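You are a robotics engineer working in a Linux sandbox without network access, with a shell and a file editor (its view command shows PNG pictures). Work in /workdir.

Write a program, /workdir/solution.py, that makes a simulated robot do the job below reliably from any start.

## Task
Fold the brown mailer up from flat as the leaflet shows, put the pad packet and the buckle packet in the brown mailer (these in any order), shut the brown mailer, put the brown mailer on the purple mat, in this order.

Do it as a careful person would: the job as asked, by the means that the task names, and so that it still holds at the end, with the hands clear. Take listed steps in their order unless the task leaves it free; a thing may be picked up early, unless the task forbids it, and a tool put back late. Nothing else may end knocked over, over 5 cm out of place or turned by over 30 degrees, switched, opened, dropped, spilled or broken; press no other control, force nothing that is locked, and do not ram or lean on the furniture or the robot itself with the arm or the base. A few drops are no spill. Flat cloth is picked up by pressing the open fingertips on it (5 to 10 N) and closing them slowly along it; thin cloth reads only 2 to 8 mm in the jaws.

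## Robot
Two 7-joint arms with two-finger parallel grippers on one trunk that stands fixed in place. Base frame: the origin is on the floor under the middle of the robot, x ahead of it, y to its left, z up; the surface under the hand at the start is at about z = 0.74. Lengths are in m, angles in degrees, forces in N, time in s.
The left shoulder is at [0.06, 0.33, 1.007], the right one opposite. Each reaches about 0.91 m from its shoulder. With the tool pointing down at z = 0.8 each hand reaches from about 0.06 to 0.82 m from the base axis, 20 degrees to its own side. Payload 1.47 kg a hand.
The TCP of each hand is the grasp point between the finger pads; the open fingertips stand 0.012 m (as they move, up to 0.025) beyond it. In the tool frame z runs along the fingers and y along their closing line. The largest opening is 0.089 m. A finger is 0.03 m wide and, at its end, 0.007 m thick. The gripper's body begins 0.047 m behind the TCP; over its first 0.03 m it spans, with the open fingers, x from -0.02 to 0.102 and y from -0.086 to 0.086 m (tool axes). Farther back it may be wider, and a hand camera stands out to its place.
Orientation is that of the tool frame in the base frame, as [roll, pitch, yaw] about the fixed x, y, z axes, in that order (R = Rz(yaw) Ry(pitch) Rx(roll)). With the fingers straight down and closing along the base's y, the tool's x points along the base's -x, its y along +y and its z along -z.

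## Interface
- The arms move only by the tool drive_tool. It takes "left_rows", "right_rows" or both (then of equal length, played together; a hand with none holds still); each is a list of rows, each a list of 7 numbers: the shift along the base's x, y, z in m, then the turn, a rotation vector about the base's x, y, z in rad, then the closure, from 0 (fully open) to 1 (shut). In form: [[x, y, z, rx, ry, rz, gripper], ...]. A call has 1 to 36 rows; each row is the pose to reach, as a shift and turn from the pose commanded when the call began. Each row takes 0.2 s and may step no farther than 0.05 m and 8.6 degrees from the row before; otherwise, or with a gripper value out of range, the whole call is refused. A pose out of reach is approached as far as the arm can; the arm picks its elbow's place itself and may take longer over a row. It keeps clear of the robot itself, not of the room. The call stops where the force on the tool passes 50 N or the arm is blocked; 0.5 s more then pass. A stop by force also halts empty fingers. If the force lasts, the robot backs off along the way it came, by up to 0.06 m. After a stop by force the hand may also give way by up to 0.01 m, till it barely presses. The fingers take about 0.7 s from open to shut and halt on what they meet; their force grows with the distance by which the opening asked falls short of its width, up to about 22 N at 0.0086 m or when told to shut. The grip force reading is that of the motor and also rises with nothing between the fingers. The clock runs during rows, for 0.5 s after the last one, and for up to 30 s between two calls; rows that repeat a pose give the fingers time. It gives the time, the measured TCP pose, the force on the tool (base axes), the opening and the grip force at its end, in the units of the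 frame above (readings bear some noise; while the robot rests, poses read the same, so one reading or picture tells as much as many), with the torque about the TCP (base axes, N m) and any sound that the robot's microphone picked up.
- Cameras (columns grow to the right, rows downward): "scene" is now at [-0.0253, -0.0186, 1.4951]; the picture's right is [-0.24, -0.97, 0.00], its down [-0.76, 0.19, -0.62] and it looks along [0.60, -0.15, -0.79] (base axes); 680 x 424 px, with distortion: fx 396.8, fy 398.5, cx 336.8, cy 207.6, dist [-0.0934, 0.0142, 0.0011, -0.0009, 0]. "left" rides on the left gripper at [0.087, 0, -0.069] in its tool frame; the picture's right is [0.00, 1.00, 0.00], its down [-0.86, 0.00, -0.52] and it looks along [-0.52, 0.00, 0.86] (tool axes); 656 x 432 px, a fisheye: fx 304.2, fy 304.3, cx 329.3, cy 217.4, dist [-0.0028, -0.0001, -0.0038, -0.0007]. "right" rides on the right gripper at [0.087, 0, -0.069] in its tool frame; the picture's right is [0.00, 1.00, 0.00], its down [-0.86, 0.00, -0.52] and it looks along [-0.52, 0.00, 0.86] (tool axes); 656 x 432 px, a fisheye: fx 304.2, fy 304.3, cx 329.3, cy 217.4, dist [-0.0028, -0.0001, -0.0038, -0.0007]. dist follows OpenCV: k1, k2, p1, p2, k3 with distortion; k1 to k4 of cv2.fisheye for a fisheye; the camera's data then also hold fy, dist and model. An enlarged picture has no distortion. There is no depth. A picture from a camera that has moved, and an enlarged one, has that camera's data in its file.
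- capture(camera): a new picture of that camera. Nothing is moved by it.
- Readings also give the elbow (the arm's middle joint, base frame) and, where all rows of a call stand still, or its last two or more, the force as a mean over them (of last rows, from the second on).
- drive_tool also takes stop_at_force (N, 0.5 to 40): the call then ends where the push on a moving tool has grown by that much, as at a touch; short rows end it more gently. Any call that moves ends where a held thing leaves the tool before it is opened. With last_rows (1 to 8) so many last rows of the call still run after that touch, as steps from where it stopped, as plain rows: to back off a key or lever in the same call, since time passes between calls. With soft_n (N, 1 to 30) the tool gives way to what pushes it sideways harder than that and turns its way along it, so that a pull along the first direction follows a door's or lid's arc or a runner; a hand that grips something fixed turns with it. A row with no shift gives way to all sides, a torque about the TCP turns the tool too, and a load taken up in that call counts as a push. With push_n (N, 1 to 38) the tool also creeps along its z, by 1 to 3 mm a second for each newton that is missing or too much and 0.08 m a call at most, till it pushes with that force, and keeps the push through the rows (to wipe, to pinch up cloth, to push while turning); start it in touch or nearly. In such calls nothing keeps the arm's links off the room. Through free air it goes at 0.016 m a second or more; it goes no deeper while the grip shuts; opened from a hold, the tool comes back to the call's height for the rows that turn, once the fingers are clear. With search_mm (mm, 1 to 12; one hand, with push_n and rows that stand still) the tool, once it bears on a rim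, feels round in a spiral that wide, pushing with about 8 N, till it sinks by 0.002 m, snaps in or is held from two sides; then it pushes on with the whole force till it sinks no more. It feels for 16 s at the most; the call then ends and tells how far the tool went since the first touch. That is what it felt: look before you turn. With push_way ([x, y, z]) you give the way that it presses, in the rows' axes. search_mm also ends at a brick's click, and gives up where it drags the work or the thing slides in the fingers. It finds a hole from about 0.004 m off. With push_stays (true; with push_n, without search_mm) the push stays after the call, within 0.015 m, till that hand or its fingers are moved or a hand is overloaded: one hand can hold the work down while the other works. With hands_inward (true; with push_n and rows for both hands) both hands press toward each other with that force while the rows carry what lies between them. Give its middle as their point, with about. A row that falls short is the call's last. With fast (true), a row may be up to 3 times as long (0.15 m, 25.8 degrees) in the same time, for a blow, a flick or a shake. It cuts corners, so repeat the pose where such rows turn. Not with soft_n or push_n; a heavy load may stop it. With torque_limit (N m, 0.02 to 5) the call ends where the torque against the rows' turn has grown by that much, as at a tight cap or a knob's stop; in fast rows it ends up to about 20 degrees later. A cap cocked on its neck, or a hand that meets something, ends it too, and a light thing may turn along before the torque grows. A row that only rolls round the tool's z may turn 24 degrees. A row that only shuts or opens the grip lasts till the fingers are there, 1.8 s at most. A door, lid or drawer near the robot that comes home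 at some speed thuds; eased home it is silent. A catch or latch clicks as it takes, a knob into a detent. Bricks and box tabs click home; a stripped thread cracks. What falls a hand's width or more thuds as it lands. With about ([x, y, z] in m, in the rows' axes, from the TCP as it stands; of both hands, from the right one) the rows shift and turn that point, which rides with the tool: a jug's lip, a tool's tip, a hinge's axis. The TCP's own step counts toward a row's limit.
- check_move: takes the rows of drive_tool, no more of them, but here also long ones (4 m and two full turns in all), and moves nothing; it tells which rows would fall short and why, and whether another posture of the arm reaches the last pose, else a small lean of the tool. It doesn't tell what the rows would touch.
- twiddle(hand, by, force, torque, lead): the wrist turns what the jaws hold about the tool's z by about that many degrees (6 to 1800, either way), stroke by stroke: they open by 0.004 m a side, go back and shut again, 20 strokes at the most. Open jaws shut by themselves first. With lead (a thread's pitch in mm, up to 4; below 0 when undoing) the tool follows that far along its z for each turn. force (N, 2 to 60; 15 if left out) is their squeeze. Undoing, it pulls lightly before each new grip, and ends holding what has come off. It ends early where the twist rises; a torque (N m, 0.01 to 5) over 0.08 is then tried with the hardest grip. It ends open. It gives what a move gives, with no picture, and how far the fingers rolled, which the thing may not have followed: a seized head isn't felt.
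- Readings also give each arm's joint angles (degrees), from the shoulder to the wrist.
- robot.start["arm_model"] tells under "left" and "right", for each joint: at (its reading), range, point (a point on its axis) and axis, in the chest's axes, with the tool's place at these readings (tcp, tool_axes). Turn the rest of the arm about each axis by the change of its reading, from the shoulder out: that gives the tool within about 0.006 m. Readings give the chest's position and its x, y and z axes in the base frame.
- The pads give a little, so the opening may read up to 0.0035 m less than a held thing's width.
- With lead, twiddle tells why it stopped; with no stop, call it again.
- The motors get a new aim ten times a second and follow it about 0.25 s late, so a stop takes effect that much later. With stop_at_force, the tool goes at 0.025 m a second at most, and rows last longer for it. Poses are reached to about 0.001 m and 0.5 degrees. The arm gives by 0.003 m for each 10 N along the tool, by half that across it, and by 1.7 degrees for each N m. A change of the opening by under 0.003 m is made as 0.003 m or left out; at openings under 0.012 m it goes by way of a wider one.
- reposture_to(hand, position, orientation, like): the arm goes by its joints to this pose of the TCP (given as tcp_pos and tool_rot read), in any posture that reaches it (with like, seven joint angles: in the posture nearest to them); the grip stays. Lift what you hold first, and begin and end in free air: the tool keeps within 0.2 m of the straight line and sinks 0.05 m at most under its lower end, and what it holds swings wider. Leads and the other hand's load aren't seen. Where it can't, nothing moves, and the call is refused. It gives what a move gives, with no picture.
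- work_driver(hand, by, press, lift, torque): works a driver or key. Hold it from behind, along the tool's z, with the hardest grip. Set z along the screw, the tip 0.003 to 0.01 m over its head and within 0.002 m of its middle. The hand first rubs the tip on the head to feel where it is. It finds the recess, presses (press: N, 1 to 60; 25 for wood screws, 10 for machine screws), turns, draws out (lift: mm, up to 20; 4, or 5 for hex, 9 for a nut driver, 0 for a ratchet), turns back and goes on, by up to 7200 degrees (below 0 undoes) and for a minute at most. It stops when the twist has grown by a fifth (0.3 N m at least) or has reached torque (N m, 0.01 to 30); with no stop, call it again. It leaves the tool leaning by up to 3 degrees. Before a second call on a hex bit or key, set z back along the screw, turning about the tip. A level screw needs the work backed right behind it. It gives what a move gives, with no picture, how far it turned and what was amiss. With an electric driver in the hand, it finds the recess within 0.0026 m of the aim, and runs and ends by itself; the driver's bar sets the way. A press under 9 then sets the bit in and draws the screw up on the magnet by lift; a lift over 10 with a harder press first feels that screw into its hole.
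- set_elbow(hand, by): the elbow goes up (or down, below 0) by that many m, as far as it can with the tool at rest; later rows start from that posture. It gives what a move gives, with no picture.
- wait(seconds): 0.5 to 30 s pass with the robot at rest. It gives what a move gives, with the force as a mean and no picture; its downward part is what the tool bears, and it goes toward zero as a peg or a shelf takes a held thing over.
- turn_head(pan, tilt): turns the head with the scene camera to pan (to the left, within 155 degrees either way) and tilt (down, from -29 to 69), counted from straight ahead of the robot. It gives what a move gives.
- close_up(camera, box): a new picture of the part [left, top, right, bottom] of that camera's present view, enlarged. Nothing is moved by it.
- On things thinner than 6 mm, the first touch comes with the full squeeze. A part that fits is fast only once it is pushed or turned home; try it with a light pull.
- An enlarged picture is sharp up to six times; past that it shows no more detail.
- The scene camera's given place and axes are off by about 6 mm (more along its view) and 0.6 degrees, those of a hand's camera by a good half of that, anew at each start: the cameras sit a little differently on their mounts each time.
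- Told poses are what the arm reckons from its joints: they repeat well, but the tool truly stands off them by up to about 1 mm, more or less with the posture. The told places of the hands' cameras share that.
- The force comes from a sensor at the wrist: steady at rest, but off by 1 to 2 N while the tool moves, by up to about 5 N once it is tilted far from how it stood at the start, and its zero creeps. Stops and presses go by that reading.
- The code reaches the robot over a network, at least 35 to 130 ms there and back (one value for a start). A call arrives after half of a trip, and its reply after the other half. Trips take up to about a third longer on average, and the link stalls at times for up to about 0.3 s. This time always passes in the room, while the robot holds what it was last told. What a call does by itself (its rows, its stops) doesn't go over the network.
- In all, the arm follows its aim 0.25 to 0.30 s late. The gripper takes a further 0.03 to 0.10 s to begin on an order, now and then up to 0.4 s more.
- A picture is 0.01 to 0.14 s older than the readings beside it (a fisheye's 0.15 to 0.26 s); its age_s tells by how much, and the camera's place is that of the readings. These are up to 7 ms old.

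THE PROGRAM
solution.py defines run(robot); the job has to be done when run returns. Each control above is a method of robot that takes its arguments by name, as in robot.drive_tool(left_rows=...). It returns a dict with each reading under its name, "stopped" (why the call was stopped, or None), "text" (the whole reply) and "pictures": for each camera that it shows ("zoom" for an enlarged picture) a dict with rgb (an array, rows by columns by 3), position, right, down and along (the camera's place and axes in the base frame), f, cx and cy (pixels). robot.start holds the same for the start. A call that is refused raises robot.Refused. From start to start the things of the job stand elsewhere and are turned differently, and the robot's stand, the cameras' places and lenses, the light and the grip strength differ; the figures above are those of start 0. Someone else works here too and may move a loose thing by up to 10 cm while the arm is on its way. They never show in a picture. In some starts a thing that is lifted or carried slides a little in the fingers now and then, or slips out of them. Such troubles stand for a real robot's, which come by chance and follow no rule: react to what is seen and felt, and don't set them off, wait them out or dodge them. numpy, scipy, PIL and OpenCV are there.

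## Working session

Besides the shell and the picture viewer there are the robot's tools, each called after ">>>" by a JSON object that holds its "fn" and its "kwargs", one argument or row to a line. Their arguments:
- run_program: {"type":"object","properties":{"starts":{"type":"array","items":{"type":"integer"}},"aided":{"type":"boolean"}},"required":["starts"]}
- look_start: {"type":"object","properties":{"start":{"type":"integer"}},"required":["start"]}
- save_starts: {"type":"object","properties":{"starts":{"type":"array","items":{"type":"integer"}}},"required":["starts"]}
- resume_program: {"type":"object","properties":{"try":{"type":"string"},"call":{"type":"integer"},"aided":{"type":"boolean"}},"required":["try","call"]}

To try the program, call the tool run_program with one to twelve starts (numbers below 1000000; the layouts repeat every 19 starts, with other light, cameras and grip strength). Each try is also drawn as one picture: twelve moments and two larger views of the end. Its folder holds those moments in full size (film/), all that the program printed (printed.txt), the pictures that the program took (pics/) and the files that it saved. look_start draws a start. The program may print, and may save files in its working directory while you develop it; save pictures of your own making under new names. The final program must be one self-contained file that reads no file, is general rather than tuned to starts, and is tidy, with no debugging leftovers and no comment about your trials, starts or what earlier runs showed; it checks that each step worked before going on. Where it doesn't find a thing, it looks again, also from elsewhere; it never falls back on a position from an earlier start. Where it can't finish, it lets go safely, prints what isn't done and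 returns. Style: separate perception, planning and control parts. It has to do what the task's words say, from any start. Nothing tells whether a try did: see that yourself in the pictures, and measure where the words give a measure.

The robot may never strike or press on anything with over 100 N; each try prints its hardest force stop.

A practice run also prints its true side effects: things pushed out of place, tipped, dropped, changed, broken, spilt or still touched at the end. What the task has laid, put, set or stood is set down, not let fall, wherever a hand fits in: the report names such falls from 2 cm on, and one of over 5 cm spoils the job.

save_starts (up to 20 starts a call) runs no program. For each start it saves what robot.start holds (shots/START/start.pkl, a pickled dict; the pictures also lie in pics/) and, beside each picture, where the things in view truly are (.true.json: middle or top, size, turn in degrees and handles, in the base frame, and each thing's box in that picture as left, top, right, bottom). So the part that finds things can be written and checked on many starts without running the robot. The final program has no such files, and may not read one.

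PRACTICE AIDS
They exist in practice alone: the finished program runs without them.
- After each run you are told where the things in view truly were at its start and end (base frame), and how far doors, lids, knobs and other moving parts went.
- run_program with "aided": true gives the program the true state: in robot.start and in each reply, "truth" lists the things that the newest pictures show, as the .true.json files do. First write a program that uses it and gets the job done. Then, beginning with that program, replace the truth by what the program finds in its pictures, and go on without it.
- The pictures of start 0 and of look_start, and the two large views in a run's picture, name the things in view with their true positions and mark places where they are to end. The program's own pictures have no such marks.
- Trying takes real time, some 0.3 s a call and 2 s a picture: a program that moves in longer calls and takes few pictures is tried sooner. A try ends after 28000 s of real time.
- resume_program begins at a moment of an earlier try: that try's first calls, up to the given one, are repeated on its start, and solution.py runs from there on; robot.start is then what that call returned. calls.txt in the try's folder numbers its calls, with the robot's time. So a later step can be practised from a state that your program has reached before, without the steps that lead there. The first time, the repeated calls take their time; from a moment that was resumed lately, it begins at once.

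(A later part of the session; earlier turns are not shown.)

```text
truly, parts that move: brown mailer right inner wall turns from 90 (shut) to 0 (open) degrees: -0 at the start, -0 to 109.7 on the way, 86.8 at the end; brown mailer right wall top turns from 90 (shut) to 0 (open) degrees: -0 at the start, -0 to 94.2 on the way, 92.4 at the end; brown mailer right outer wall turns from 90 (shut) to 0 (open) degrees: -0 at the start, -0 to 90.4 on the way, 89.5 at the end; brown mailer right front ear turns from 90 (shut) to 0 (open) degrees: -0 at the start, -67.1 to 161.6 on the way, 89.6 at the end; brown mailer tuck flap turns from 90 (shut) to 0 (open) degrees: -0 at the start, -0.4 to 125.2 on the way, 88.3 at the end; brown mailer right back ear turns from 90 (shut) to 0 (open) degrees: 0 at the start, -72.1 to 155.4 on the way, 89.4 at the end; brown mailer lid turns from 90 (shut) to 0 (open) degrees: -0 at the start, -14.9 to 91.3 on the way, 91.2 at the end; brown mailer right lid wing turns from 90 (shut) to 0 (open) degrees: 0 at the start, -12 to 152.3 on the way, 88.9 at the end

start 133: the program ran to its end; ended at 1023 s after 464 calls; force stops 0; side effects: none; picture: runs/077_start133/film.png
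truly, at the start (base frame, m): brown mailer middle [0.697, -0.086, 0.741], turned 92.0 degrees; pad packet middle [0.518, 0.122, 0.748], turned -80.0 degrees; brown mailer inside top [0.693, -0.086, 0.743], turned 92.0 degrees; buckle packet middle [0.478, 0.209, 0.748], turned -5.0 degrees; purple mat top [0.62, -0.45, 0.742], turned -90.0 degrees; brown mailer right lid wing middle [0.535, 0.006, 0.741], turned to 0.0 degrees (shut 90.0, open 0.0); brown mailer right back ear middle [0.615, 0.019, 0.741], turned to 0.0 degrees (shut 90.0, open 0.0); brown mailer tuck flap middle [0.464, -0.094, 0.741], turned to -0.0 degrees (shut 90.0, open 0.0); brown mailer right inner wall middle [0.691, 0.094, 0.741], turned to -0.0 degrees (shut 90.0, open 0.0); brown mailer lid middle [0.539, -0.091, 0.741], turned to -0.0 degrees (shut 90.0, open 0.0); brown mailer right wall top middle [0.692, 0.063, 0.741], turned to -0.0 degrees (shut 90.0, open 0.0); brown mailer left lid wing middle [0.542, -0.189, 0.741], turned to 0.0 degrees (shut 90.0, open 0.0); brown mailer right outer wall middle [0.693, 0.031, 0.741], turned to -0.0 degrees (shut 90.0, open 0.0); brown mailer back wall middle [0.617, -0.089, 0.741], turned to -0.0 degrees (shut 90.0, open 0.0); brown mailer left back ear middle [0.623, -0.196, 0.741], turned to 0.0 degrees (shut 90.0, open 0.0); brown mailer right front ear middle [0.772, 0.024, 0.741], turned to -0.0 degrees (shut 90.0, open 0.0)
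truly, at the end (base frame, m): brown mailer middle [0.509, 0.071, 0.742], turned 179.0 degrees; pad packet middle [0.578, 0.302, 0.748], turned -80.0 degrees; brown mailer inside top [0.509, 0.067, 0.744], turned 179.0 degrees; buckle packet middle [0.458, 0.347, 0.748], turned -2.0 degrees; purple mat top [0.62, -0.45, 0.742], turned -90.0 degrees; lamp box middle [0.51, 0.671, 0.761], turned -3.0 degrees; brown mailer right front ear middle [0.402, 0.151, 0.742], turned to -0.9 degrees (shut 90.0, open 0.0); brown mailer tuck flap middle [0.506, -0.162, 0.742], turned to 0.0 degrees (shut 90.0, open 0.0); brown mailer front wall middle [0.509, 0.151, 0.742], turned to 0.0 degrees (shut 90.0, open 0.0); brown mailer right lid wing middle [0.409, -0.086, 0.742], turned to 0.0 degrees (shut 90.0, open 0.0); pad box middle [0.51, 0.759, 0.756], turned -2.0 degrees; brown mailer right wall top middle [0.36, 0.073, 0.741], turned to -0.3 degrees (shut 90.0, open 0.0)
truly, parts that move: brown mailer right lid wing turns from 90 (shut) to 0 (open) degrees: 0 at the start, 0 to 0 on the way, 0 at the end; brown mailer right back ear turns from 90 (shut) to 0 (open) degrees: 0 at the start, 0 to 0 on the way, 0 at the end; brown mailer tuck flap turns from 90 (shut) to 0 (open) degrees: -0 at the start, -0 to -0 on the way, 0 at the end; brown mailer right inner wall turns from 90 (shut) to 0 (open) degrees: -0 at the start, -0 to -0 on the way, -0 at the end; brown mailer lid turns from 90 (shut) to 0 (open) degrees: -0 at the start, -0 to -0 on the way, 0 at the end; brown mailer right wall top turns from 90 (shut) to 0 (open) degrees: -0 at the start, -0.3 to 0.5 on the way, -0.3 at the end; brown mailer left lid wing turns from 90 (shut) to 0 (open) degrees: 0 at the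 start, 0 to 0.2 on the way, 0.2 at the end; brown mailer right outer wall turns from 90 (shut) to 0 (open) degrees: -0 at the start, -1.4 to -0 on the way, -1.4 at the end
Stopped: the blank does not slide. Not done: lay the blank out, measure the blank, fold the front wall up, fold the back wall up, fold the right ears in, roll the right wall over, fold the left ears in, roll the left wall over, square the walls, lock the left wall, lock the right wall, put the buckle packet in, put the pad packet in, fold the tuck flap, fold the right wing, fold the left wing, shut the lid, put the mailer on the mat.

start 134: the program ran to its end; ended at 854 s after 420 calls; force stops 0; side effects: none; picture: runs/077_start134/film.png
truly, at the start (base frame, m): brown mailer middle [0.477, -0.129, 0.741], turned -97.0 degrees; pad packet middle [0.698, 0.091, 0.748], turned 61.0 degrees; brown mailer inside top [0.481, -0.129, 0.743], turned -97.0 degrees; buckle packet middle [0.773, 0.2, 0.748], turned 101.0 degrees; purple mat top [0.57, -0.45, 0.742], turned -90.0 degrees; lamp box middle [0.46, 0.671, 0.761], turned -3.0 degrees; header sign middle [0.64, 0.695, 0.785], turned 0.0 degrees; pad box middle [0.46, 0.759, 0.756], turned -2.0 degrees; brown mailer right inner wall middle [0.454, -0.307, 0.741], turned to -0.0 degrees (shut 90.0, open 0.0); brown mailer right wall top middle [0.458, -0.276, 0.741], turned to -0.0 degrees (shut 90.0, open 0.0); brown mailer right outer wall middle [0.462, -0.245, 0.741], turned to -0.0 degrees (shut 90.0, open 0.0); brown mailer right back ear middle [0.541, -0.245, 0.741], turned to 0.0 degrees (shut 90.0, open 0.0); brown mailer right lid wing middle [0.622, -0.246, 0.741], turned to 0.0 degrees (shut 90.0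, open 0.0); brown mailer right front ear middle [0.385, -0.225, 0.741], turned to -0.0 degrees (shut 90.0, open 0.0); brown mailer back wall middle [0.556, -0.139, 0.741], turned to -0.0 degrees (shut 90.0, open 0.0); brown mailer lid middle [0.634, -0.149, 0.741], turned to -0.0 degrees (shut 90.0, open 0.0)
truly, at the end (base frame, m): brown mailer middle [0.573, -0.45, 0.743], turned -89.0 degrees; pad packet middle [0.577, -0.422, 0.753], turned 0.0 degrees; brown mailer front wall middle [0.522, -0.451, 0.772], turned to 89.3 degrees (shut 90.0, open 0.0); brown mailer tuck flap middle [0.525, -0.451, 0.771], turned to 88.3 degrees (shut 90.0, open 0.0); brown mailer lid middle [0.574, -0.45, 0.798], turned to 91.2 degrees (shut 90.0, open 0.0); brown mailer left wall top middle [0.572, -0.365, 0.8], turned to 92.6 degrees (shut 90.0, open 0.0); brown mailer left front ear middle [0.543, -0.365, 0.771], turned to 89.5 degrees (shut 90.0, open 0.0); brown mailer right wall top middle [0.574, -0.535, 0.8], turned to 93.0 degrees (shut 90.0, open 0.0); brown mailer left lid wing middle [0.574, -0.373, 0.778], turned to 88.9 degrees (shut 90.0, open 0.0); brown mailer left inner wall middle [0.572, -0.369, 0.773], turned to 86.7 degrees (shut 90.0, open 0.0); brown mailer left outer wall middle [0.572, -0.361, 0.772], turned to 89.5 degrees (shut 90.0, open 0.0); brown mailer right lid wing middle [0.575, -0.527, 0.778], turned to 88.9 degrees (shut 90.0, open 0.0); brown mailer right inner wall middle [0.574, -0.531, 0.772], turned to 86.3 degrees (shut 90.0, open 0.0); brown mailer right outer wall middle [0.574, -0.538, 0.772], turned to 89.5 degrees (shut 90.0, open 0.0); brown mailer back wall middle [0.624, -0.449, 0.772], turned to 91.1 degrees (shut 90.0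, open 0.0); lamp box middle [0.46, 0.671, 0.761], turned -3.0 degrees
truly, parts that move: brown mailer right inner wall turns from 90 (shut) to 0 (open) degrees: -0 at the start, -0 to 109.3 on the way, 86.3 at the end; brown mailer right wall top turns from 90 (shut) to 0 (open) degrees: -0 at the start, -0 to 94.8 on the way, 93 at the end; brown mailer right outer wall turns from 90 (shut) to 0 (open) degrees: -0 at the start, -0 to 90.5 on the way, 89.5 at the end; brown mailer right back ear turns from 90 (shut) to 0 (open) degrees: 0 at the start, -74.9 to 158.4 on the way, 89.4 at the end; brown mailer right lid wing turns from 90 (shut) to 0 (open) degrees: 0 at the start, -9.5 to 154.5 on the way, 88.9 at the end; brown mailer right front ear turns from 90 (shut) to 0 (open) degrees: -0 at the start, -57.2 to 159.5 on the way, 89.5 at the end; brown mailer back wall turns from 90 (shut) to 0 (open) degrees: -0 at the start, -0 to 161.7 on the way, 91.1 at the end; brown mailer lid turns from 90 (shut) to 0 (open) degrees: -0 at the start, -15.3 to 91.3 on the way, 91.2 at the end

start 135: the program ran to its end; ended at 817 s after 413 calls; force stops 0; side effects: none; picture: runs/077_start135/film.png
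truly, at the start (base frame, m): brown mailer middle [0.537, 0.06, 0.741], turned -57.0 degrees; pad packet middle [0.519, 0.338, 0.748], turned -155.0 degrees; brown mailer inside top [0.541, 0.062, 0.743], turned -57.0 degrees; buckle packet middle [0.717, 0.36, 0.748], turned 37.0 degrees; purple mat top [0.62, -0.3, 0.742], turned -90.0 degrees; brown mailer right front ear middle [0.531, -0.073, 0.741], turned to -0.0 degrees (shut 90.0, open 0.0); brown mailer front wall middle [0.471, 0.016, 0.741], turned to 0.0 degrees (shut 90.0, open 0.0); brown mailer right outer wall middle [0.602, -0.038, 0.741], turned to -0.0 degrees (shut 90.0, open 0.0); brown mailer right wall top middle [0.619, -0.065, 0.741], turned to -0.0 degrees (shut 90.0, open 0.0); brown mailer right inner wall middle [0.636, -0.09, 0.741], turned to -0.0 degrees (shut 90.0, open 0.0); brown mailer right back ear middle [0.662, 0.013, 0.741], turned to 0.0 degrees (shut 90.0, open 0.0); brown mailer back wall middle [0.604, 0.104, 0.741], turned to -0.0 degrees (shut 90.0, open 0.0); brown mailer left front ear middle [0.413, 0.106, 0.741], turned to -0.0 degrees (shut 90.0, open 0.0); brown mailer left outer wall middle [0.473, 0.157, 0.741], turned to -0.0 degrees (shut 90.0, open 0.0); lamp box middle [0.51, 0.821, 0.761], turned -3.0 degrees; brown mailer right lid wing middle [0.724, 0.066, 0.741], turned to 0.0 degrees (shut 90.0, open 0.0)
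truly, at the end (base frame, m): brown mailer middle [0.622, -0.298, 0.743], turned -89.0 degrees; pad packet middle [0.627, -0.272, 0.753], turned 1.0 degrees; brown mailer right front ear middle [0.594, -0.384, 0.771], turned to 89.5 degrees (shut 90.0, open 0.0); brown mailer right wall top middle [0.623, -0.384, 0.8], turned to 92.4 degrees (shut 90.0, open 0.0); brown mailer front wall middle [0.57, -0.299, 0.772], turned to 89.3 degrees (shut 90.0, open 0.0); brown mailer tuck flap middle [0.573, -0.299, 0.771], turned to 88.3 degrees (shut 90.0, open 0.0); brown mailer right lid wing middle [0.624, -0.376, 0.778], turned to 88.9 degrees (shut 90.0, open 0.0); brown mailer right outer wall middle [0.623, -0.387, 0.772], turned to 89.5 degrees (shut 90.0, open 0.0); brown mailer right inner wall middle [0.623, -0.38, 0.773], turned to 86.9 degrees (shut 90.0, open 0.0); brown mailer lid middle [0.623, -0.298, 0.798], turned to 91.2 degrees (shut 90.0, open 0.0); brown mailer left front ear middle [0.592, -0.214, 0.771], turned to 89.5 degrees (shut 90.0, open 0.0); brown mailer left wall top middle [0.621, -0.213, 0.8], turned to 92.6 degrees (shut 90.0, open 0.0); brown mailer left lid wing middle [0.622, -0.221, 0.778], turned to 88.9 degrees (shut 90.0, open 0.0); brown mailer left inner wall middle [0.621, -0.217, 0.773], turned to 86.6 degrees (shut 90.0, open 0.0); brown mailer back wall middle [0.673, -0.298, 0.772], turned to 91.1 degrees (shut 90.0, open 0.0); brown mailer left outer wall middle [0.621, -0.21, 0.772], turned to 89.5 degrees (shut 90.0, open 0.0)
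truly, parts that move: brown mailer right front ear turns from 90 (shut) to 0 (open) degrees: -0 at the start, -63.6 to 161.2 on the way, 89.5 at the end; brown mailer front wall turns from 90 (shut) to 0 (open) degrees: 0 at the start, -0.1 to 156.5 on the way, 89.3 at the end; brown mailer right outer wall turns from 90 (shut) to 0 (open) degrees: -0 at the start, -0 to 90.4 on the way, 89.5 at the end; brown mailer right wall top turns from 90 (shut) to 0 (open) degrees: -0 at the start, -0 to 94.3 on the way, 92.4 at the end; brown mailer right inner wall turns from 90 (shut) to 0 (open) degrees: -0 at the start, -0 to 110.2 on the way, 86.9 at the end; brown mailer right back ear turns from 90 (shut) to 0 (open) degrees: 0 at the start, -68.8 to 153.8 on the way, 89.5 at the end; brown mailer back wall turns from 90 (shut) to 0 (open) degrees: -0 at the start, -0 to 160.3 on the way, 91.1 at the end; brown mailer left front ear turns from 90 (shut) to 0 (open) degrees: -0 at the start, -63.6 to 162.7 on the way, 89.5 at the end

start 136: the program ran to its end; ended at 833 s after 400 calls; force stops 0; side effects: none; picture: runs/077_start136/film.png
truly, at the start (base frame, m): brown mailer middle [0.482, -0.086, 0.742], turned -94.0 degrees; pad packet middle [0.478, 0.319, 0.748], turned -126.0 degrees; brown mailer inside top [0.486, -0.086, 0.743], turned -94.0 degrees; buckle packet middle [0.668, 0.158, 0.748], turned -56.0 degrees; purple mat top [0.57, -0.4, 0.742], turned -90.0 degrees; brown mailer left inner wall middle [0.494, 0.094, 0.742], turned to -0.0 degrees (shut 90.0, open 0.0); brown mailer right front ear middle [0.395, -0.187, 0.742], turned to -0.0 degrees (shut 90.0, open 0.0); brown mailer left wall top middle [0.492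, 0.063, 0.742], turned to -0.0 degrees (shut 90.0, open 0.0); brown mailer right outer wall middle [0.473, -0.202, 0.742], turned to 1.0 degrees (shut 90.0, open 0.0); brown mailer right wall top middle [0.471, -0.234, 0.743], turned to 0.1 degrees (shut 90.0, open 0.0); brown mailer left front ear middle [0.411, 0.027, 0.742], turned to 0.0 degrees (shut 90.0, open 0.0); brown mailer left outer wall middle [0.49, 0.031, 0.742], turned to 0.1 degrees (shut 90.0, open 0.0); brown mailer front wall middle [0.402, -0.08, 0.742], turned to 0.0 degrees (shut 90.0, open 0.0); brown mailer right inner wall middle [0.469, -0.265, 0.743], turned to 0.0 degrees (shut 90.0, open 0.0); brown mailer right back ear middle [0.552, -0.198, 0.742], turned to -0.0 degrees (shut 90.0, open 0.0); brown mailer back wall middle [0.561, -0.091, 0.742], turned to -0.0 degrees (shut 90.0, open 0.0)
truly, at the end (base frame, m): brown mailer middle [0.57, -0.402, 0.743], turned -89.0 degrees; pad packet middle [0.572, -0.376, 0.753], turned -180.0 degrees; brown mailer front wall middle [0.518, -0.403, 0.772], turned to 89.3 degrees (shut 90.0, open 0.0); brown mailer tuck flap middle [0.521, -0.403, 0.771], turned to 88.3 degrees (shut 90.0, open 0.0); brown mailer lid middle [0.57, -0.402, 0.798], turned to 91.2 degrees (shut 90.0, open 0.0); brown mailer right wall top middle [0.571, -0.487, 0.8], turned to 92.5 degrees (shut 90.0, open 0.0); brown mailer right front ear middle [0.541, -0.488, 0.771], turned to 89.4 degrees (shut 90.0, open 0.0); brown mailer left wall top middle [0.568, -0.317, 0.8], turned to 92.4 degrees (shut 90.0, open 0.0); brown mailer right lid wing middle [0.571, -0.48, 0.778], turned to 88.9 degrees (shut 90.0, open 0.0); brown mailer left front ear middle [0.539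, -0.318, 0.771], turned to 89.7 degrees (shut 90.0, open 0.0); brown mailer right inner wall middle [0.571, -0.484, 0.773], turned to 86.7 degrees (shut 90.0, open 0.0); brown mailer right outer wall middle [0.571, -0.491, 0.772], turned to 89.5 degrees (shut 90.0, open 0.0); brown mailer left lid wing middle [0.57, -0.325, 0.778], turned to 88.9 degrees (shut 90.0, open 0.0); brown mailer left inner wall middle [0.569, -0.321, 0.773], turned to 86.9 degrees (shut 90.0, open 0.0); brown mailer left outer wall middle [0.568, -0.314, 0.772], turned to 89.5 degrees (shut 90.0, open 0.0); brown mailer back wall middle [0.62, -0.402, 0.772], turned to 91.1 degrees (shut 90.0, open 0.0)
truly, parts that move: brown mailer left inner wall turns from 90 (shut) to 0 (open) degrees: -0 at the start, -0 to 109.2 on the way, 86.9 at the end; brown mailer right front ear turns from 90 (shut) to 0 (open) degrees: -0 at the start, -66.1 to 161.2 on the way, 89.4 at the end; brown mailer left wall top turns from 90 (shut) to 0 (open) degrees: -0 at the start, -0.6 to 94.2 on the way, 92.4 at the end; brown mailer right outer wall turns from 90 (shut) to 0 (open) degrees: 1 at the start, -0 to 90.4 on the way, 89.5 at the end; brown mailer right wall top turns from 90 (shut) to 0 (open) degrees: 0.1 at the start, 0.1 to 94.2 on the way, 92.5 at the end; brown mailer left front ear turns from 90 (shut) to 0 (open) degrees: 0 at the start, -66.1 to 162.3 on the way, 89.7 at the end; brown mailer left outer wall turns from 90 (shut) to 0 (open) degrees: 0.1 at the start, -1 to 90.4 on the way, 89.5 at the end; brown mailer front wall turns from 90 (shut) to 0 (open) degrees: 0 at the start, -0.1 to 157.2 on the way, 89.3 at the end

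start 137: the program ran to its end; ended at 839 s after 422 calls; force stops 0; side effects: none; picture: runs/077_start137/film.png
truly, at the start (base frame, m): brown mailer middle [0.525, -0.103, 0.741], turned -46.0 degrees; pad packet middle [0.503, 0.155, 0.748], turned -36.0 degrees; brown mailer inside top [0.528, -0.1, 0.743], turned -46.0 degrees; buckle packet middle [0.703, 0.331, 0.748], turned 149.0 degrees; purple mat top [0.57, -0.4, 0.742], turned -90.0 degrees; brown mailer left inner wall middle [0.4, 0.026, 0.741], turned to -0.0 degrees (shut 90.0, open 0.0); brown mailer left back ear middle [0.507, 0.029, 0.741], turned to 0.0 degrees (shut 90.0, open 0.0); brown mailer left wall top middle [0.422, 0.004, 0.741], turned to -0.0 degrees (shut 90.0, open 0.0); brown mailer left lid wing middle [0.572, 0.077, 0.741], turned to 0.0 degrees (shut 90.0, open 0.0); brown mailer left outer wall middle [0.444, -0.019, 0.741], turned to -0.0 degrees (shut 90.0, open 0.0); brown mailer front wall middle [0.468, -0.158, 0.741], turned to 0.0 degrees (shut 90.0, open 0.0); brown mailer right front ear middle [0.543, -0.235, 0.741], turned to -0.0 degrees (shut 90.0, open 0.0); brown mailer left front ear middle [0.394, -0.08, 0.741], turned to -0.0 degrees (shut 90.0, open 0.0); brown mailer right outer wall middle [0.607, -0.187, 0.741], turned to -0.0 degrees (shut 90.0, open 0.0); brown mailer back wall middle [0.583, -0.047, 0.741], turned to -0.0 degrees (shut 90.0, open 0.0); brown mailer lid middle [0.639, 0.007, 0.741], turned to -0.0 degrees (shut 90.0, open 0.0)
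truly, at the end (base frame, m): brown mailer middle [0.572, -0.399, 0.743], turned -89.0 degrees; pad packet middle [0.576, -0.374, 0.753], turned -179.0 degrees; brown mailer front wall middle [0.52, -0.4, 0.772], turned to 89.3 degrees (shut 90.0, open 0.0); brown mailer tuck flap middle [0.523, -0.4, 0.771], turned to 88.3 degrees (shut 90.0, open 0.0); brown mailer lid middle [0.572, -0.399, 0.798], turned to 91.2 degrees (shut 90.0, open 0.0); brown mailer right wall top middle [0.573, -0.485, 0.8], turned to 92.6 degrees (shut 90.0, open 0.0); brown mailer right front ear middle [0.544, -0.485, 0.771], turned to 89.5 degrees (shut 90.0, open 0.0); brown mailer left wall top middle [0.57, -0.314, 0.8], turned to 92.8 degrees (shut 90.0, open 0.0); brown mailer right lid wing middle [0.574, -0.477, 0.778], turned to 88.9 degrees (shut 90.0, open 0.0); brown mailer left front ear middle [0.541, -0.315, 0.771], turned to 89.6 degrees (shut 90.0, open 0.0); brown mailer right inner wall middle [0.573, -0.481, 0.773], turned to 86.6 degrees (shut 90.0, open 0.0); brown mailer right outer wall middle [0.573, -0.488, 0.772], turned to 89.5 degrees (shut 90.0, open 0.0); brown mailer left lid wing middle [0.571, -0.322, 0.778], turned to 88.9 degrees (shut 90.0, open 0.0); brown mailer left inner wall middle [0.57, -0.318, 0.772], turned to 86.5 degrees (shut 90.0, open 0.0); brown mailer left outer wall middle [0.57, -0.311, 0.772], turned to 89.5 degrees (shut 90.0, open 0.0); brown mailer back wall middle [0.623, -0.399, 0.772], turned to 91.1 degrees (shut 90.0, open 0.0)
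truly, parts that move: brown mailer left inner wall turns from 90 (shut) to 0 (open) degrees: -0 at the start, -0 to 108.9 on the way, 86.5 at the end; brown mailer left back ear turns from 90 (shut) to 0 (open) degrees: 0 at the start, -72.8 to 158 on the way, 89.5 at the end; brown mailer left wall top turns from 90 (shut) to 0 (open) degrees: -0 at the start, -0.6 to 94.3 on the way, 92.8 at the end; brown mailer left lid wing turns from 90 (shut) to 0 (open) degrees: 0 at the start, 0 to 154.1 on the way, 88.9 at the end; brown mailer left outer wall turns from 90 (shut) to 0 (open) degrees: -0 at the start, -1.2 to 90.5 on the way, 89.5 at the end; brown mailer front wall turns from 90 (shut) to 0 (open) degrees: 0 at the start, 0 to 155.5 on the way, 89.3 at the end; brown mailer right front ear turns from 90 (shut) to 0 (open) degrees: -0 at the start, -60.6 to 158.9 on the way, 89.5 at the end; brown mailer left front ear turns from 90 (shut) to 0 (open) degrees: -0 at the start, -60.6 to 160.2 on the way, 89.6 at the end

start 138: the program ran to its end; ended at 827 s after 408 calls; force stops 0; side effects: none; picture: runs/077_start138/film.png
truly, at the start (base frame, m): brown mailer middle [0.467, -0.047, 0.741], turned -136.0 degrees; pad packet middle [0.531, 0.221, 0.748], turned -171.0 degrees; brown mailer inside top [0.47, -0.05, 0.743], turned -136.0 degrees; buckle packet middle [0.381, 0.162, 0.748], turned -89.0 degrees; purple mat top [0.52, -0.4, 0.742], turned -90.0 degrees; brown mailer left front ear middle [0.49, 0.084, 0.741], turned to -0.0 degrees (shut 90.0, open 0.0); brown mailer front wall middle [0.412, 0.011, 0.741], turned to 0.0 degrees (shut 90.0, open 0.0); brown mailer right back ear middle [0.444, -0.178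, 0.741], turned to 0.0 degrees (shut 90.0, open 0.0); brown mailer right inner wall middle [0.337, -0.171, 0.741], turned to -0.0 degrees (shut 90.0, open 0.0); brown mailer right wall top middle [0.36, -0.15, 0.741], turned to -0.0 degrees (shut 90.0, open 0.0); brown mailer left outer wall middle [0.552, 0.034, 0.741], turned to -0.0 degrees (shut 90.0, open 0.0); brown mailer left wall top middle [0.575, 0.056, 0.741], turned to -0.0 degrees (shut 90.0, open 0.0); brown mailer right lid wing middle [0.507, -0.229, 0.741], turned to 0.0 degrees (shut 90.0, open 0.0); brown mailer right outer wall middle [0.383, -0.128, 0.741], turned to -0.0 degrees (shut 90.0, open 0.0); brown mailer left inner wall middle [0.597, 0.078, 0.741], turned to -0.0 degrees (shut 90.0, open 0.0); brown mailer back wall middle [0.523, -0.104, 0.741], turned to -0.0 degrees (shut 90.0, open 0.0)
truly, at the end (base frame, m): brown mailer middle [0.52, -0.399, 0.743], turned -89.0 degrees; pad packet middle [0.525, -0.372, 0.753], turned 1.0 degrees; brown mailer front wall middle [0.468, -0.4, 0.772], turned to 89.3 degrees (shut 90.0, open 0.0); brown mailer tuck flap middle [0.472, -0.4, 0.771], turned to 88.4 degrees (shut 90.0, open 0.0); brown mailer lid middle [0.521, -0.399, 0.798], turned to 91.2 degrees (shut 90.0, open 0.0); brown mailer right wall top middle [0.522, -0.485, 0.8], turned to 92.9 degrees (shut 90.0, open 0.0); brown mailer right front ear middle [0.492, -0.485, 0.771], turned to 89.5 degrees (shut 90.0, open 0.0); brown mailer left wall top middle [0.519, -0.314, 0.8], turned to 92.9 degrees (shut 90.0, open 0.0); brown mailer right lid wing middle [0.522, -0.477, 0.778], turned to 89.4 degrees (shut 90.0, open 0.0); brown mailer right inner wall middle [0.522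, -0.481, 0.772], turned to 86.4 degrees (shut 90.0, open 0.0); brown mailer right outer wall middle [0.522, -0.488, 0.772], turned to 89.5 degrees (shut 90.0, open 0.0); brown mailer left front ear middle [0.49, -0.315, 0.771], turned to 89.6 degrees (shut 90.0, open 0.0); brown mailer left lid wing middle [0.52, -0.322, 0.778], turned to 89.5 degrees (shut 90.0, open 0.0); brown mailer left inner wall middle [0.519, -0.318, 0.772], turned to 86.4 degrees (shut 90.0, open 0.0); brown mailer left outer wall middle [0.519, -0.311, 0.772], turned to 89.5 degrees (shut 90.0, open 0.0); brown mailer back wall middle [0.571, -0.399, 0.772], turned to 91.1 degrees (shut 90.0, open 0.0)
truly, parts that move: brown mailer left front ear turns from 90 (shut) to 0 (open) degrees: -0 at the start, -63.1 to 161.7 on the way, 89.6 at the end; brown mailer front wall turns from 90 (shut) to 0 (open) degrees: 0 at the start, 0 to 156.3 on the way, 89.3 at the end; brown mailer right back ear turns from 90 (shut) to 0 (open) degrees: 0 at the start, -67 to 154.6 on the way, 89.5 at the end; brown mailer right inner wall turns from 90 (shut) to 0 (open) degrees: -0 at the start, -0 to 109.6 on the way, 86.4 at the end; brown mailer right wall top turns from 90 (shut) to 0 (open) degrees: -0 at the start, -0 to 94.7 on the way, 92.9 at the end; brown mailer left outer wall turns from 90 (shut) to 0 (open) degrees: -0 at the start, -0.7 to 90.4 on the way, 89.5 at the end; brown mailer left wall top turns from 90 (shut) to 0 (open) degrees: -0 at the start, -0.6 to 94.7 on the way, 92.9 at the end; brown mailer right lid wing turns from 90 (shut) to 0 (open) degrees: 0 at the start, -9.7 to 154.4 on the way, 89.4 at the end

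start 139: the program ran to its end; ended at 860 s after 426 calls; force stops 0; side effects: none; picture: runs/077_start139/film.png
truly, at the start (base frame, m): brown mailer middle [0.514, 0.032, 0.741], turned -69.0 degrees; pad packet middle [0.437, 0.315, 0.748], turned -147.0 degrees; brown mailer inside top [0.518, 0.033, 0.743], turned -69.0 degrees; buckle packet middle [0.588, 0.302, 0.748], turned -27.0 degrees; purple mat top [0.57, -0.35, 0.742], turned -90.0 degrees; brown mailer left inner wall middle [0.45, 0.2, 0.741], turned to -0.0 degrees (shut 90.0, open 0.0); brown mailer left wall top middle [0.461, 0.171, 0.741], turned to -0.0 degrees (shut 90.0, open 0.0); brown mailer left back ear middle [0.549, 0.16, 0.741], turned to 0.0 degrees (shut 90.0, open 0.0); brown mailer left outer wall middle [0.473, 0.141, 0.741], turned to -0.0 degrees (shut 90.0, open 0.0); brown mailer left lid wing middle [0.628, 0.18, 0.741], turned to 0.0 degrees (shut 90.0, open 0.0); brown mailer right front ear middle [0.479, -0.096, 0.741], turned to -0.0 degrees (shut 90.0, open 0.0); brown mailer left front ear middle [0.403, 0.104, 0.741], turned to -0.0 degrees (shut 90.0, open 0.0); brown mailer right wall top middle [0.567, -0.107, 0.741], turned to -0.0 degrees (shut 90.0, open 0.0); brown mailer right outer wall middle [0.556, -0.077, 0.741], turned to -0.0 degrees (shut 90.0, open 0.0); brown mailer right inner wall middle [0.578, -0.136, 0.741], turned to -0.0 degrees (shut 90.0, open 0.0); brown mailer front wall middle [0.44, 0.004, 0.741], turned to 0.0 degrees (shut 90.0, open 0.0)
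truly, at the end (base frame, m): brown mailer middle [0.572, -0.35, 0.743], turned -90.0 degrees; pad packet middle [0.576, -0.323, 0.753], turned 1.0 degrees; brown mailer inside top [0.576, -0.35, 0.745], turned -90.0 degrees; purple mat top [0.57, -0.35, 0.742], turned -90.0 degrees; brown mailer front wall middle [0.521, -0.35, 0.772], turned to 89.3 degrees (shut 90.0, open 0.0); brown mailer tuck flap middle [0.524, -0.35, 0.771], turned to 88.4 degrees (shut 90.0, open 0.0); brown mailer right wall top middle [0.573, -0.435, 0.8], turned to 92.1 degrees (shut 90.0, open 0.0); brown mailer right front ear middle [0.544, -0.435, 0.771], turned to 89.5 degrees (shut 90.0, open 0.0); brown mailer lid middle [0.573, -0.35, 0.798], turned to 91.2 degrees (shut 90.0, open 0.0); brown mailer right lid wing middle [0.574, -0.427, 0.778], turned to 89.5 degrees (shut 90.0, open 0.0); brown mailer right inner wall middle [0.573, -0.431, 0.773], turned to 87.2 degrees (shut 90.0, open 0.0); brown mailer right outer wall middle [0.573, -0.438, 0.772], turned to 89.5 degrees (shut 90.0, open 0.0); brown mailer left wall top middle [0.572, -0.264, 0.8], turned to 92.5 degrees (shut 90.0, open 0.0); brown mailer left front ear middle [0.542, -0.265, 0.771], turned to 89.6 degrees (shut 90.0, open 0.0); brown mailer left lid wing middle [0.573, -0.272, 0.778], turned to 88.9 degrees (shut 90.0, open 0.0); brown mailer left inner wall middle [0.572, -0.268, 0.773], turned to 86.8 degrees (shut 90.0, open 0.0)
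truly, parts that move: brown mailer left inner wall turns from 90 (shut) to 0 (open) degrees: -0 at the start, -0 to 109.7 on the way, 86.8 at the end; brown mailer left wall top turns from 90 (shut) to 0 (open) degrees: -0 at the start, -0.6 to 94.6 on the way, 92.5 at the end; brown mailer left back ear turns from 90 (shut) to 0 (open) degrees: 0 at the start, -71.3 to 158.4 on the way, 89.5 at the end; brown mailer left outer wall turns from 90 (shut) to 0 (open) degrees: -0 at the start, -1.1 to 90.5 on the way, 89.5 at the end; brown mailer left lid wing turns from 90 (shut) to 0 (open) degrees: 0 at the start, 0 to 154.5 on the way, 88.9 at the end; brown mailer right front ear turns from 90 (shut) to 0 (open) degrees: -0 at the start, -67 to 159.2 on the way, 89.5 at the end; brown mailer left front ear turns from 90 (shut) to 0 (open) degrees: -0 at the start, -67 to 159.7 on the way, 89.6 at the end; brown mailer right wall top turns from 90 (shut) to 0 (open) degrees: -0 at the start, -0 to 94.2 on the way, 92.1 at the end

start 140: the program ran to its end; ended at 838 s after 413 calls; force stops 0; side effects: none; picture: runs/077_start140/film.png
truly, at the start (base frame, m): brown mailer middle [0.567, -0.083, 0.741], turned -63.0 degrees; pad packet middle [0.835, 0.209, 0.748], turned -152.0 degrees; brown mailer inside top [0.571, -0.081, 0.743], turned -63.0 degrees; buckle packet middle [0.601, 0.33, 0.748], turned -140.0 degrees; purple mat top [0.62, -0.45, 0.742], turned -90.0 degrees; brown mailer left inner wall middle [0.485, 0.077, 0.741], turned to -0.0 degrees (shut 90.0, open 0.0); brown mailer left wall top middle [0.499, 0.049, 0.741], turned to -0.0 degrees (shut 90.0, open 0.0); brown mailer left back ear middle [0.588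, 0.048, 0.741], turned to 0.0 degrees (shut 90.0, open 0.0); brown mailer left outer wall middle [0.514, 0.021, 0.741], turned to -0.0 degrees (shut 90.0, open 0.0); brown mailer left lid wing middle [0.664, 0.076, 0.741], turned to 0.0 degrees (shut 90.0, open 0.0); brown mailer left front ear middle [0.448, -0.023, 0.741], turned to -0.0 degrees (shut 90.0, open 0.0); brown mailer right front ear middle [0.546, -0.214, 0.741], turned to -0.0 degrees (shut 90.0, open 0.0); brown mailer front wall middle [0.496, -0.119, 0.741], turned to 0.0 degrees (shut 90.0, open 0.0); brown mailer back wall middle [0.638, -0.046, 0.741], turned to -0.0 degrees (shut 90.0, open 0.0); brown mailer right outer wall middle [0.62, -0.187, 0.741], turned to -0.0 degrees (shut 90.0, open 0.0); brown mailer right wall top middle [0.635, -0.215, 0.741], turned to -0.0 degrees (shut 90.0, open 0.0)
truly, at the end (base frame, m): brown mailer middle [0.606, -0.438, 0.743], turned -90.0 degrees; pad packet middle [0.61, -0.413, 0.753], turned -1.0 degrees; brown mailer inside top [0.61, -0.438, 0.745], turned -90.0 degrees; purple mat top [0.62, -0.45, 0.742], turned -90.0 degrees; brown mailer front wall middle [0.554, -0.438, 0.772], turned to 89.3 degrees (shut 90.0, open 0.0); brown mailer tuck flap middle [0.557, -0.438, 0.771], turned to 88.4 degrees (shut 90.0, open 0.0); brown mailer lid middle [0.606, -0.438, 0.798], turned to 91.2 degrees (shut 90.0, open 0.0); brown mailer left front ear middle [0.577, -0.353, 0.771], turned to 89.7 degrees (shut 90.0, open 0.0); brown mailer left wall top middle [0.606, -0.353, 0.8], turned to 92.5 degrees (shut 90.0, open 0.0); brown mailer right front ear middle [0.576, -0.523, 0.771], turned to 89.7 degrees (shut 90.0, open 0.0); brown mailer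 right wall top middle [0.606, -0.523, 0.801], turned to 90.5 degrees (shut 90.0, open 0.0); brown mailer left lid wing middle [0.607, -0.361, 0.778], turned to 88.9 degrees (shut 90.0, open 0.0); brown mailer right lid wing middle [0.606, -0.516, 0.778], turned to 88.9 degrees (shut 90.0, open 0.0); brown mailer left inner wall middle [0.606, -0.357, 0.773], turned to 86.8 degrees (shut 90.0, open 0.0); brown mailer left outer wall middle [0.606, -0.35, 0.772], turned to 89.5 degrees (shut 90.0, open 0.0); brown mailer right inner wall middle [0.606, -0.52, 0.773], turned to 88.8 degrees (shut 90.0, open 0.0)
truly, parts that move: brown mailer left inner wall turns from 90 (shut) to 0 (open) degrees: -0 at the start, -0 to 109.5 on the way, 86.8 at the end; brown mailer left wall top turns from 90 (shut) to 0 (open) degrees: -0 at the start, -0.6 to 94.2 on the way, 92.5 at the end; brown mailer left back ear turns from 90 (shut) to 0 (open) degrees: 0 at the start, -72.6 to 158.8 on the way, 89.5 at the end; brown mailer left outer wall turns from 90 (shut) to 0 (open) degrees: -0 at the start, -0.9 to 90.4 on the way, 89.5 at the end; brown mailer left lid wing turns from 90 (shut) to 0 (open) degrees: 0 at the start, 0 to 153.4 on the way, 88.9 at the end; brown mailer left front ear turns from 90 (shut) to 0 (open) degrees: -0 at the start, -63.1 to 162.4 on the way, 89.7 at the end; brown mailer right front ear turns from 90 (shut) to 0 (open) degrees: -0 at the start, -63.1 to 161.3 on the way, 89.7 at the end; brown mailer front wall turns from 90 (shut) to 0 (open) degrees: 0 at the start, -0.2 to 156.3 on the way, 89.3 at the end

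start 141: the program ran to its end; ended at 994 s after 484 calls; force stops 0; side effects: none; picture: runs/077_start141/film.png
truly, at the start (base frame, m): brown mailer middle [0.43, -0.156, 0.742], turned -60.0 degrees; pad packet middle [0.345, 0.15, 0.748], turned 4.0 degrees; brown mailer inside top [0.434, -0.154, 0.743], turned -60.0 degrees; buckle packet middle [0.55, 0.197, 0.748], turned -36.0 degrees; purple mat top [0.47, -0.45, 0.742], turned -90.0 degrees; brown mailer right front ear middle [0.416, -0.288, 0.742], turned to -0.0 degrees (shut 90.0, open 0.0); brown mailer right wall top middle [0.505, -0.285, 0.743], turned to 0.0 degrees (shut 90.0, open 0.0); brown mailer right outer wall middle [0.489, -0.257, 0.742], turned to 1.1 degrees (shut 90.0, open 0.0); brown mailer right inner wall middle [0.52, -0.311, 0.743], turned to 0.0 degrees (shut 90.0, open 0.0); brown mailer left lid wing middle [0.518, 0.008, 0.742], turned to 0.0 degrees (shut 90.0, open 0.0); brown mailer left back ear middle [0.444, -0.023, 0.742], turned to 0.0 degrees (shut 90.0, open 0.0); brown mailer front wall middle [0.361, -0.196, 0.742], turned to -0.0 degrees (shut 90.0, open 0.0); brown mailer left inner wall middle [0.34, 0.0, 0.742], turned to 0.0 degrees (shut 90.0, open 0.0); brown mailer right back ear middle [0.552, -0.209, 0.742], turned to -0.0 degrees (shut 90.0, open 0.0); brown mailer left wall top middle [0.355, -0.027, 0.742], turned to 0.0 degrees (shut 90.0, open 0.0); brown mailer left outer wall middle [0.371, -0.055, 0.742], turned to 0.0 degrees (shut 90.0, open 0.0)
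truly, at the end (base frame, m): brown mailer middle [0.469, -0.451, 0.743], turned -89.0 degrees; pad packet middle [0.472, -0.424, 0.753], turned -179.0 degrees; brown mailer lid middle [0.469, -0.451, 0.798], turned to 91.2 degrees (shut 90.0, open 0.0); brown mailer front wall middle [0.417, -0.451, 0.772], turned to 89.3 degrees (shut 90.0, open 0.0); brown mailer left wall top middle [0.468, -0.365, 0.8], turned to 92.8 degrees (shut 90.0, open 0.0); brown mailer tuck flap middle [0.42, -0.451, 0.771], turned to 88.3 degrees (shut 90.0, open 0.0); brown mailer left front ear middle [0.438, -0.366, 0.771], turned to 89.7 degrees (shut 90.0, open 0.0); brown mailer right wall top middle [0.47, -0.536, 0.8], turned to 92.6 degrees (shut 90.0, open 0.0); brown mailer left lid wing middle [0.469, -0.373, 0.778], turned to 88.9 degrees (shut 90.0, open 0.0); brown mailer left inner wall middle [0.468, -0.369, 0.772], turned to 86.5 degrees (shut 90.0, open 0.0); brown mailer left outer wall middle [0.468, -0.362, 0.772], turned to 89.5 degrees (shut 90.0, open 0.0); brown mailer right front ear middle [0.441, -0.536, 0.771], turned to 89.4 degrees (shut 90.0, open 0.0); brown mailer right lid wing middle [0.471, -0.528, 0.778], turned to 88.9 degrees (shut 90.0, open 0.0); brown mailer right inner wall middle [0.47, -0.532, 0.773], turned to 86.7 degrees (shut 90.0, open 0.0); brown mailer right outer wall middle [0.47, -0.539, 0.772], turned to 89.5 degrees (shut 90.0, open 0.0); brown mailer back wall middle [0.52, -0.45, 0.772], turned to 91.1 degrees (shut 90.0, open 0.0)
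truly, parts that move: brown mailer right front ear turns from 90 (shut) to 0 (open) degrees: -0 at the start, -59.8 to 159.4 on the way, 89.4 at the end; brown mailer right wall top turns from 90 (shut) to 0 (open) degrees: 0 at the start, 0 to 94.4 on the way, 92.6 at the end; brown mailer right outer wall turns from 90 (shut) to 0 (open) degrees: 1.1 at the start, -0 to 90.4 on the way, 89.5 at the end; brown mailer right inner wall turns from 90 (shut) to 0 (open) degrees: 0 at the start, 0 to 109.6 on the way, 86.7 at the end; brown mailer left lid wing turns from 90 (shut) to 0 (open) degrees: 0 at the start, 0 to 154.4 on the way, 88.9 at the end; brown mailer left back ear turns from 90 (shut) to 0 (open) degrees: 0 at the start, -70.6 to 159.9 on the way, 89.5 at the end; brown mailer front wall turns from 90 (shut) to 0 (open) degrees: -0 at the start, -0 to 155.3 on the way, 89.3 at the end; brown mailer left inner wall turns from 90 (shut) to 0 (open) degrees: 0 at the start, 0 to 108.1 on the way, 86.5 at the end
```

View /workdir/runs/077_start133/film.png

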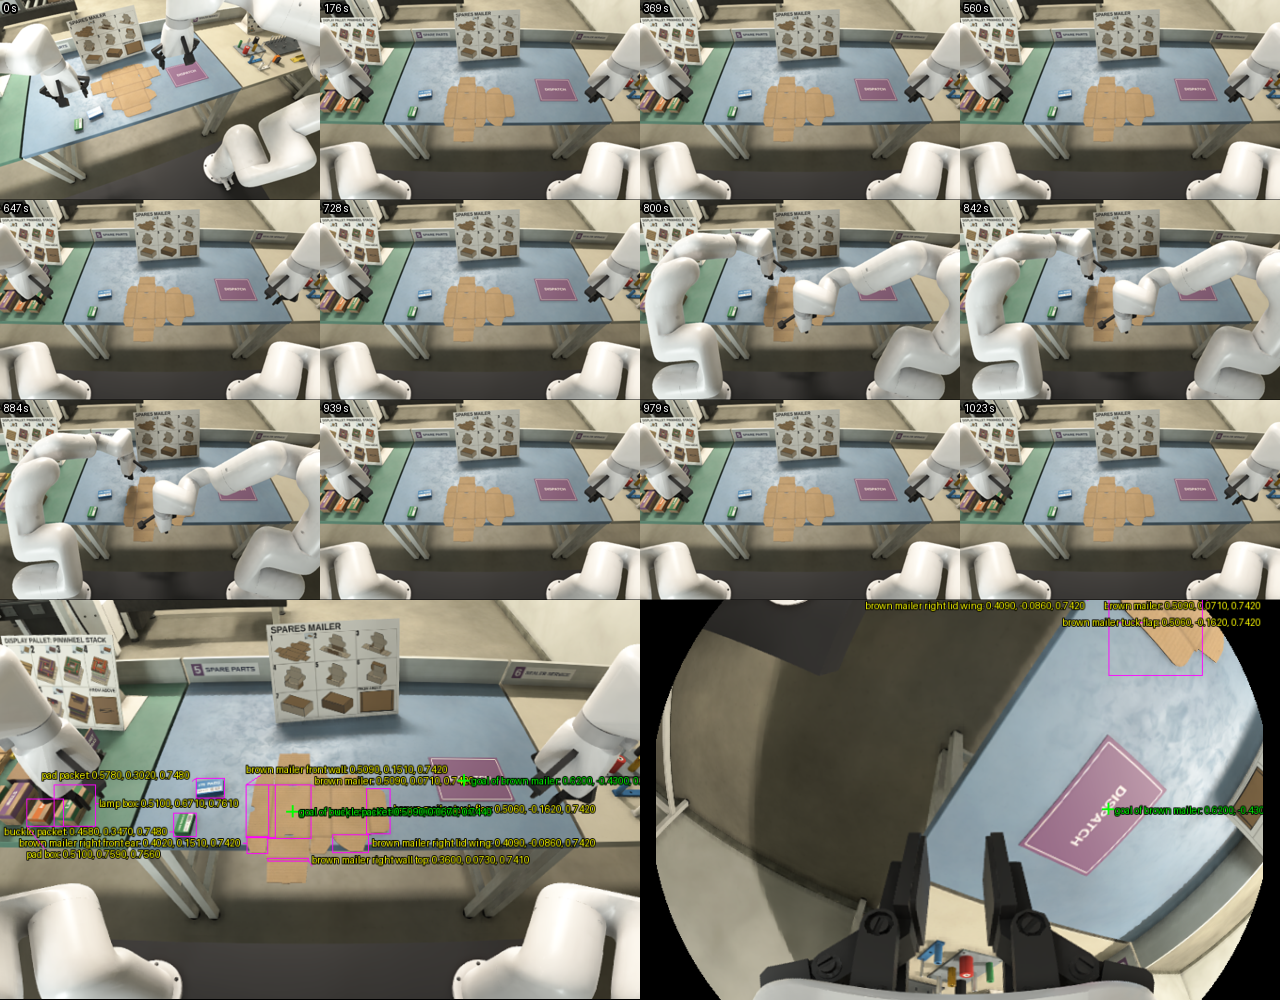

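```bash
cd /workdir; cp -r src src_077; sed -n '/^NOTCH, NOTCH_ANGLE/,/^def clearance/p' src/c_planning.py; sed -n 60,100p runs/077_start133/calls.txt | tr '\n' ';' | cut -c1-1500
```

```text
NOTCH, NOTCH_ANGLE = np.array([132, 53, 0]), 24
SMALL_TURN = 15


def work_place(mat, free_depth, table_front):
    """Where the blank is folded: squarely before the robot, clear of mat and leaflet.

    On a far table its front wall overhangs well, so that no pad catches on the table's edge.
    """
    y = min(USUAL_PLACE.y, free_depth - 282)
    if table_front > 320:
        y = np.clip(y, table_front + 66, table_front + 88)
    return Place(min(0, mat.x - MAT_SIZE[0] / 2 - 235), y, 0)


def tray_place(free_depth):
    """With its lid up the tray needs less room, and can stand where the arms are not cramped."""
    return Place(0, min(USUAL_PLACE.y, free_depth - 205), 0)


def turning_point(goal, free_depth, table_front):
    """Where the blank has room to turn about its centre."""
    y = min(max(goal.y + BLANK_CENTRE[1], table_front + 170), free_depth - BLANK_RADIUS - 20)
    return np.array([goal.x - 10, y, 0])


def notch_pose(side, place, diagonal, play):
    """Shut fingers that bear lightly on the table, in the notch between an ear and a side flap."""
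    x_way = side * np.sign(cosd(place.yaw + diagonal * NOTCH_ANGLE))
    signs = np.array([x_way, x_way * diagonal, 0])
    corner = place.outward(signs * NOTCH)
    lean = np.interp(reach_to(side, corner), (630, 760), (0, 28))
    axes = aim(-90 - 70 * side, bearing(side, corner) + 180, lean)
    tip = corner + (finger_reach(axes, -Z) - 0.9) * Z
    for way in (place.axes * signs).T[:2]:
        tip += way * (finger_reach(axes, -way) + play)
    return Pose(tip, axes)


def drag_stroke(start, pivot, goal):
    """Paths for two fingers that cage the blank by opposite notches and slide it to the goal.

    A large turn is made about the pivot, and only as far as the arms get without crossing.
    """
    wanted = wrap(goal.yaw - start.yaw)

    def rate(diagonal):
        first = wrap(start.yaw + diagonal * NOTCH_ANGLE, 180)
        last = np.clip(first + wanted, -72, 72)
        return abs(first) > 72, abs(first + wanted - last), max(abs(first), abs(last))

    diagonal = min((1, -1), key=rate)
    left_over = rate(diagonal)[1]
    centre = start.outward(BLANK_CENTRE)
    yaw = start.yaw + wanted - np.sign(wanted) * left_over
    stops = [(*centre, start.yaw)]
    if abs(wanted) > SMALL_TURN:
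        stops += [(*pivot, start.yaw), (*pivot, yaw)]
    if not left_over:
        stops += [(*goal.outward(BLANK_CENTRE), yaw)]
    places = [start]
    for a, b in zip(stops, stops[1:]):
        count = 2 + int(np.abs(np.subtract(b, a) / (19, 19, 1, 4)).max())
        places += [Place(*(stop[:3] - turn(Z, stop[3]) @ BLANK_CENTRE)[:2], stop[3])
                   for stop in np.linspace(a, b, count)]
    paths = {}
    for side in HAND:
        come, leave = ([notch_pose(side, place, diagonal, 22).moved(z=z) for z in (30, 0)]
                       for place in (start, places[-1]))
        paths[side] = come + [notch_pose(side, p, diagonal, 2) for p in places] + leave[::-1]
    return paths


def drag_route(start, pivot, goal):
    """The points that the blank's centre passes."""
    stops = [start.outward(BLANK_CENTRE), goal.outward(BLANK_CENTRE)]
    if abs(wrap(goal.yaw - start.yaw)) > SMALL_TURN:
        stops.insert(1, pivot)
    return np.concatenate([np.linspace(a, b, 12) for a, b in zip(stops, stops[1:])])


def clearance(points, route):
60 132.3 s drive_tool;61 134.9 s drive_tool;62 138.5 s reposture_to;63 141.7 s drive_tool;64 142.8 s reposture_to;65 142.8 s capture;66 144.4 s capture;67 144.8 s close_up;68 147.6 s reposture_to;69 149.0 s drive_tool;70 149.1 s capture;71 150.1 s drive_tool;72 151.7 s drive_tool;73 153.7 s drive_tool;74 154.9 s drive_tool;75 156.5 s drive_tool;76 158.7 s drive_tool;77 160.4 s reposture_to;78 162.9 s reposture_to;79 164.3 s drive_tool;80 164.4 s capture;81 168.6 s drive_tool;82 172.4 s reposture_to;83 175.3 s drive_tool;84 176.3 s reposture_to;85 176.4 s capture;86 180.9 s reposture_to;87 183.3 s reposture_to;88 184.5 s drive_tool;89 184.6 s capture;90 189.0 s drive_tool;91 192.1 s reposture_to;92 195.0 s drive_tool;93 196.0 s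 reposture_to;94 196.1 s capture;95 200.6 s reposture_to;96 203.1 s reposture_to;97 204.3 s drive_tool;98 204.4 s capture;99 208.5 s drive_tool;100 211.7 s reposture_to;
```

```bash
cd /workdir && ls runs/077_start133/pics | sed -n 40,60p | tr '\n' ' '; cat runs/077_start133/pics/$(ls runs/077_start133/pics | grep scene.json | sed -n 20p) | cut -c1-700; sed -n 37,78p src/b_perception.py
```

```text
052_left.png 064_scene.json 064_scene.png 083_scene.json 083_scene.png 084_scene.json 084_scene.png 085_zoom.json 085_zoom.png 088_left.json 088_left.png 100_scene.json 100_scene.png 106_scene.json 106_scene.png 110_scene.json 110_scene.png 116_scene.json 116_scene.png 120_scene.json 120_scene.png {"position": [-0.0233, 0.0002, 1.4948], "right": [0.0016, -1.0, 0.0], "down": [-0.788, -0.0013, -0.6157], "along": [0.6157, 0.001, -0.788], "f": 365.6, "cx": 336.8, "cy": 207.6, "fy": 367.1, "dist": [-0.0934, 0.0142, 0.0011, -0.0009, 0], "model": "radial", "age_s": 0.044}
class View:
    """A picture with its camera. `mount` corrects the camera's told place and axes."""

    def __init__(self, picture, camera, mount):
        self.picture, self.camera, self.rgb = picture, camera, picture["rgb"]
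        self.told_eye = to_bench(picture["position"])
        self.told_axes = np.array([picture[k] for k in ("right", "down", "along")]) @ BENCH_AXES
        self.warmth, self.green = tints(cv2.GaussianBlur(self.rgb.astype(np.float32), (0, 0), 0.7))
        self.remount(mount)

    def remount(self, mount):
        self.eye = self.told_eye + mount[:3] @ self.told_axes
        self.axes = turn(mount[3:], 1) @ self.told_axes

    def project(self, points):
        lens = self.picture
        x, y, z = np.moveaxis((points - self.eye) @ self.axes.T, -1, 0)
        if lens.get("model") == "fisheye":
            radius = np.hypot(x, y) + 1e-9
            angle = np.minimum(np.arctan2(radius, z), 1.5)
            scale = angle * np.polyval([*lens["dist"][::-1], 1], angle ** 2) / radius
            u, v = x * scale, y * scale
        else:
            u, v = x / np.maximum(z, 1), y / np.maximum(z, 1)
            if lens.get("dist") is not None:
                k1, k2, p1, p2, k3 = lens["dist"]
                r2 = u * u + v * v
                scale = np.polyval([k3, k2, k1, 1], r2)
                u, v = (u * scale + 2 * p1 * u * v + p2 * (r2 + 2 * u * u),
                        v * scale + 2 * p2 * u * v + p1 * (r2 + 2 * v * v))
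        return np.stack([lens["f"] * u + lens["cx"],
                         lens.get("fy", lens["f"]) * v + lens["cy"]], -1)

    def onto_table(self, points):
        """Where the lines of sight through the points meet the table."""
        rays = points - self.eye
        return self.eye - rays * self.eye[2] / rays[..., 2:]

    def colours_at(self, points):
        pixels = self.project(points).astype(np.float32)
        return cv2.remap(self.rgb.astype(np.float32), pixels, None, cv2.INTER_LINEAR)
```

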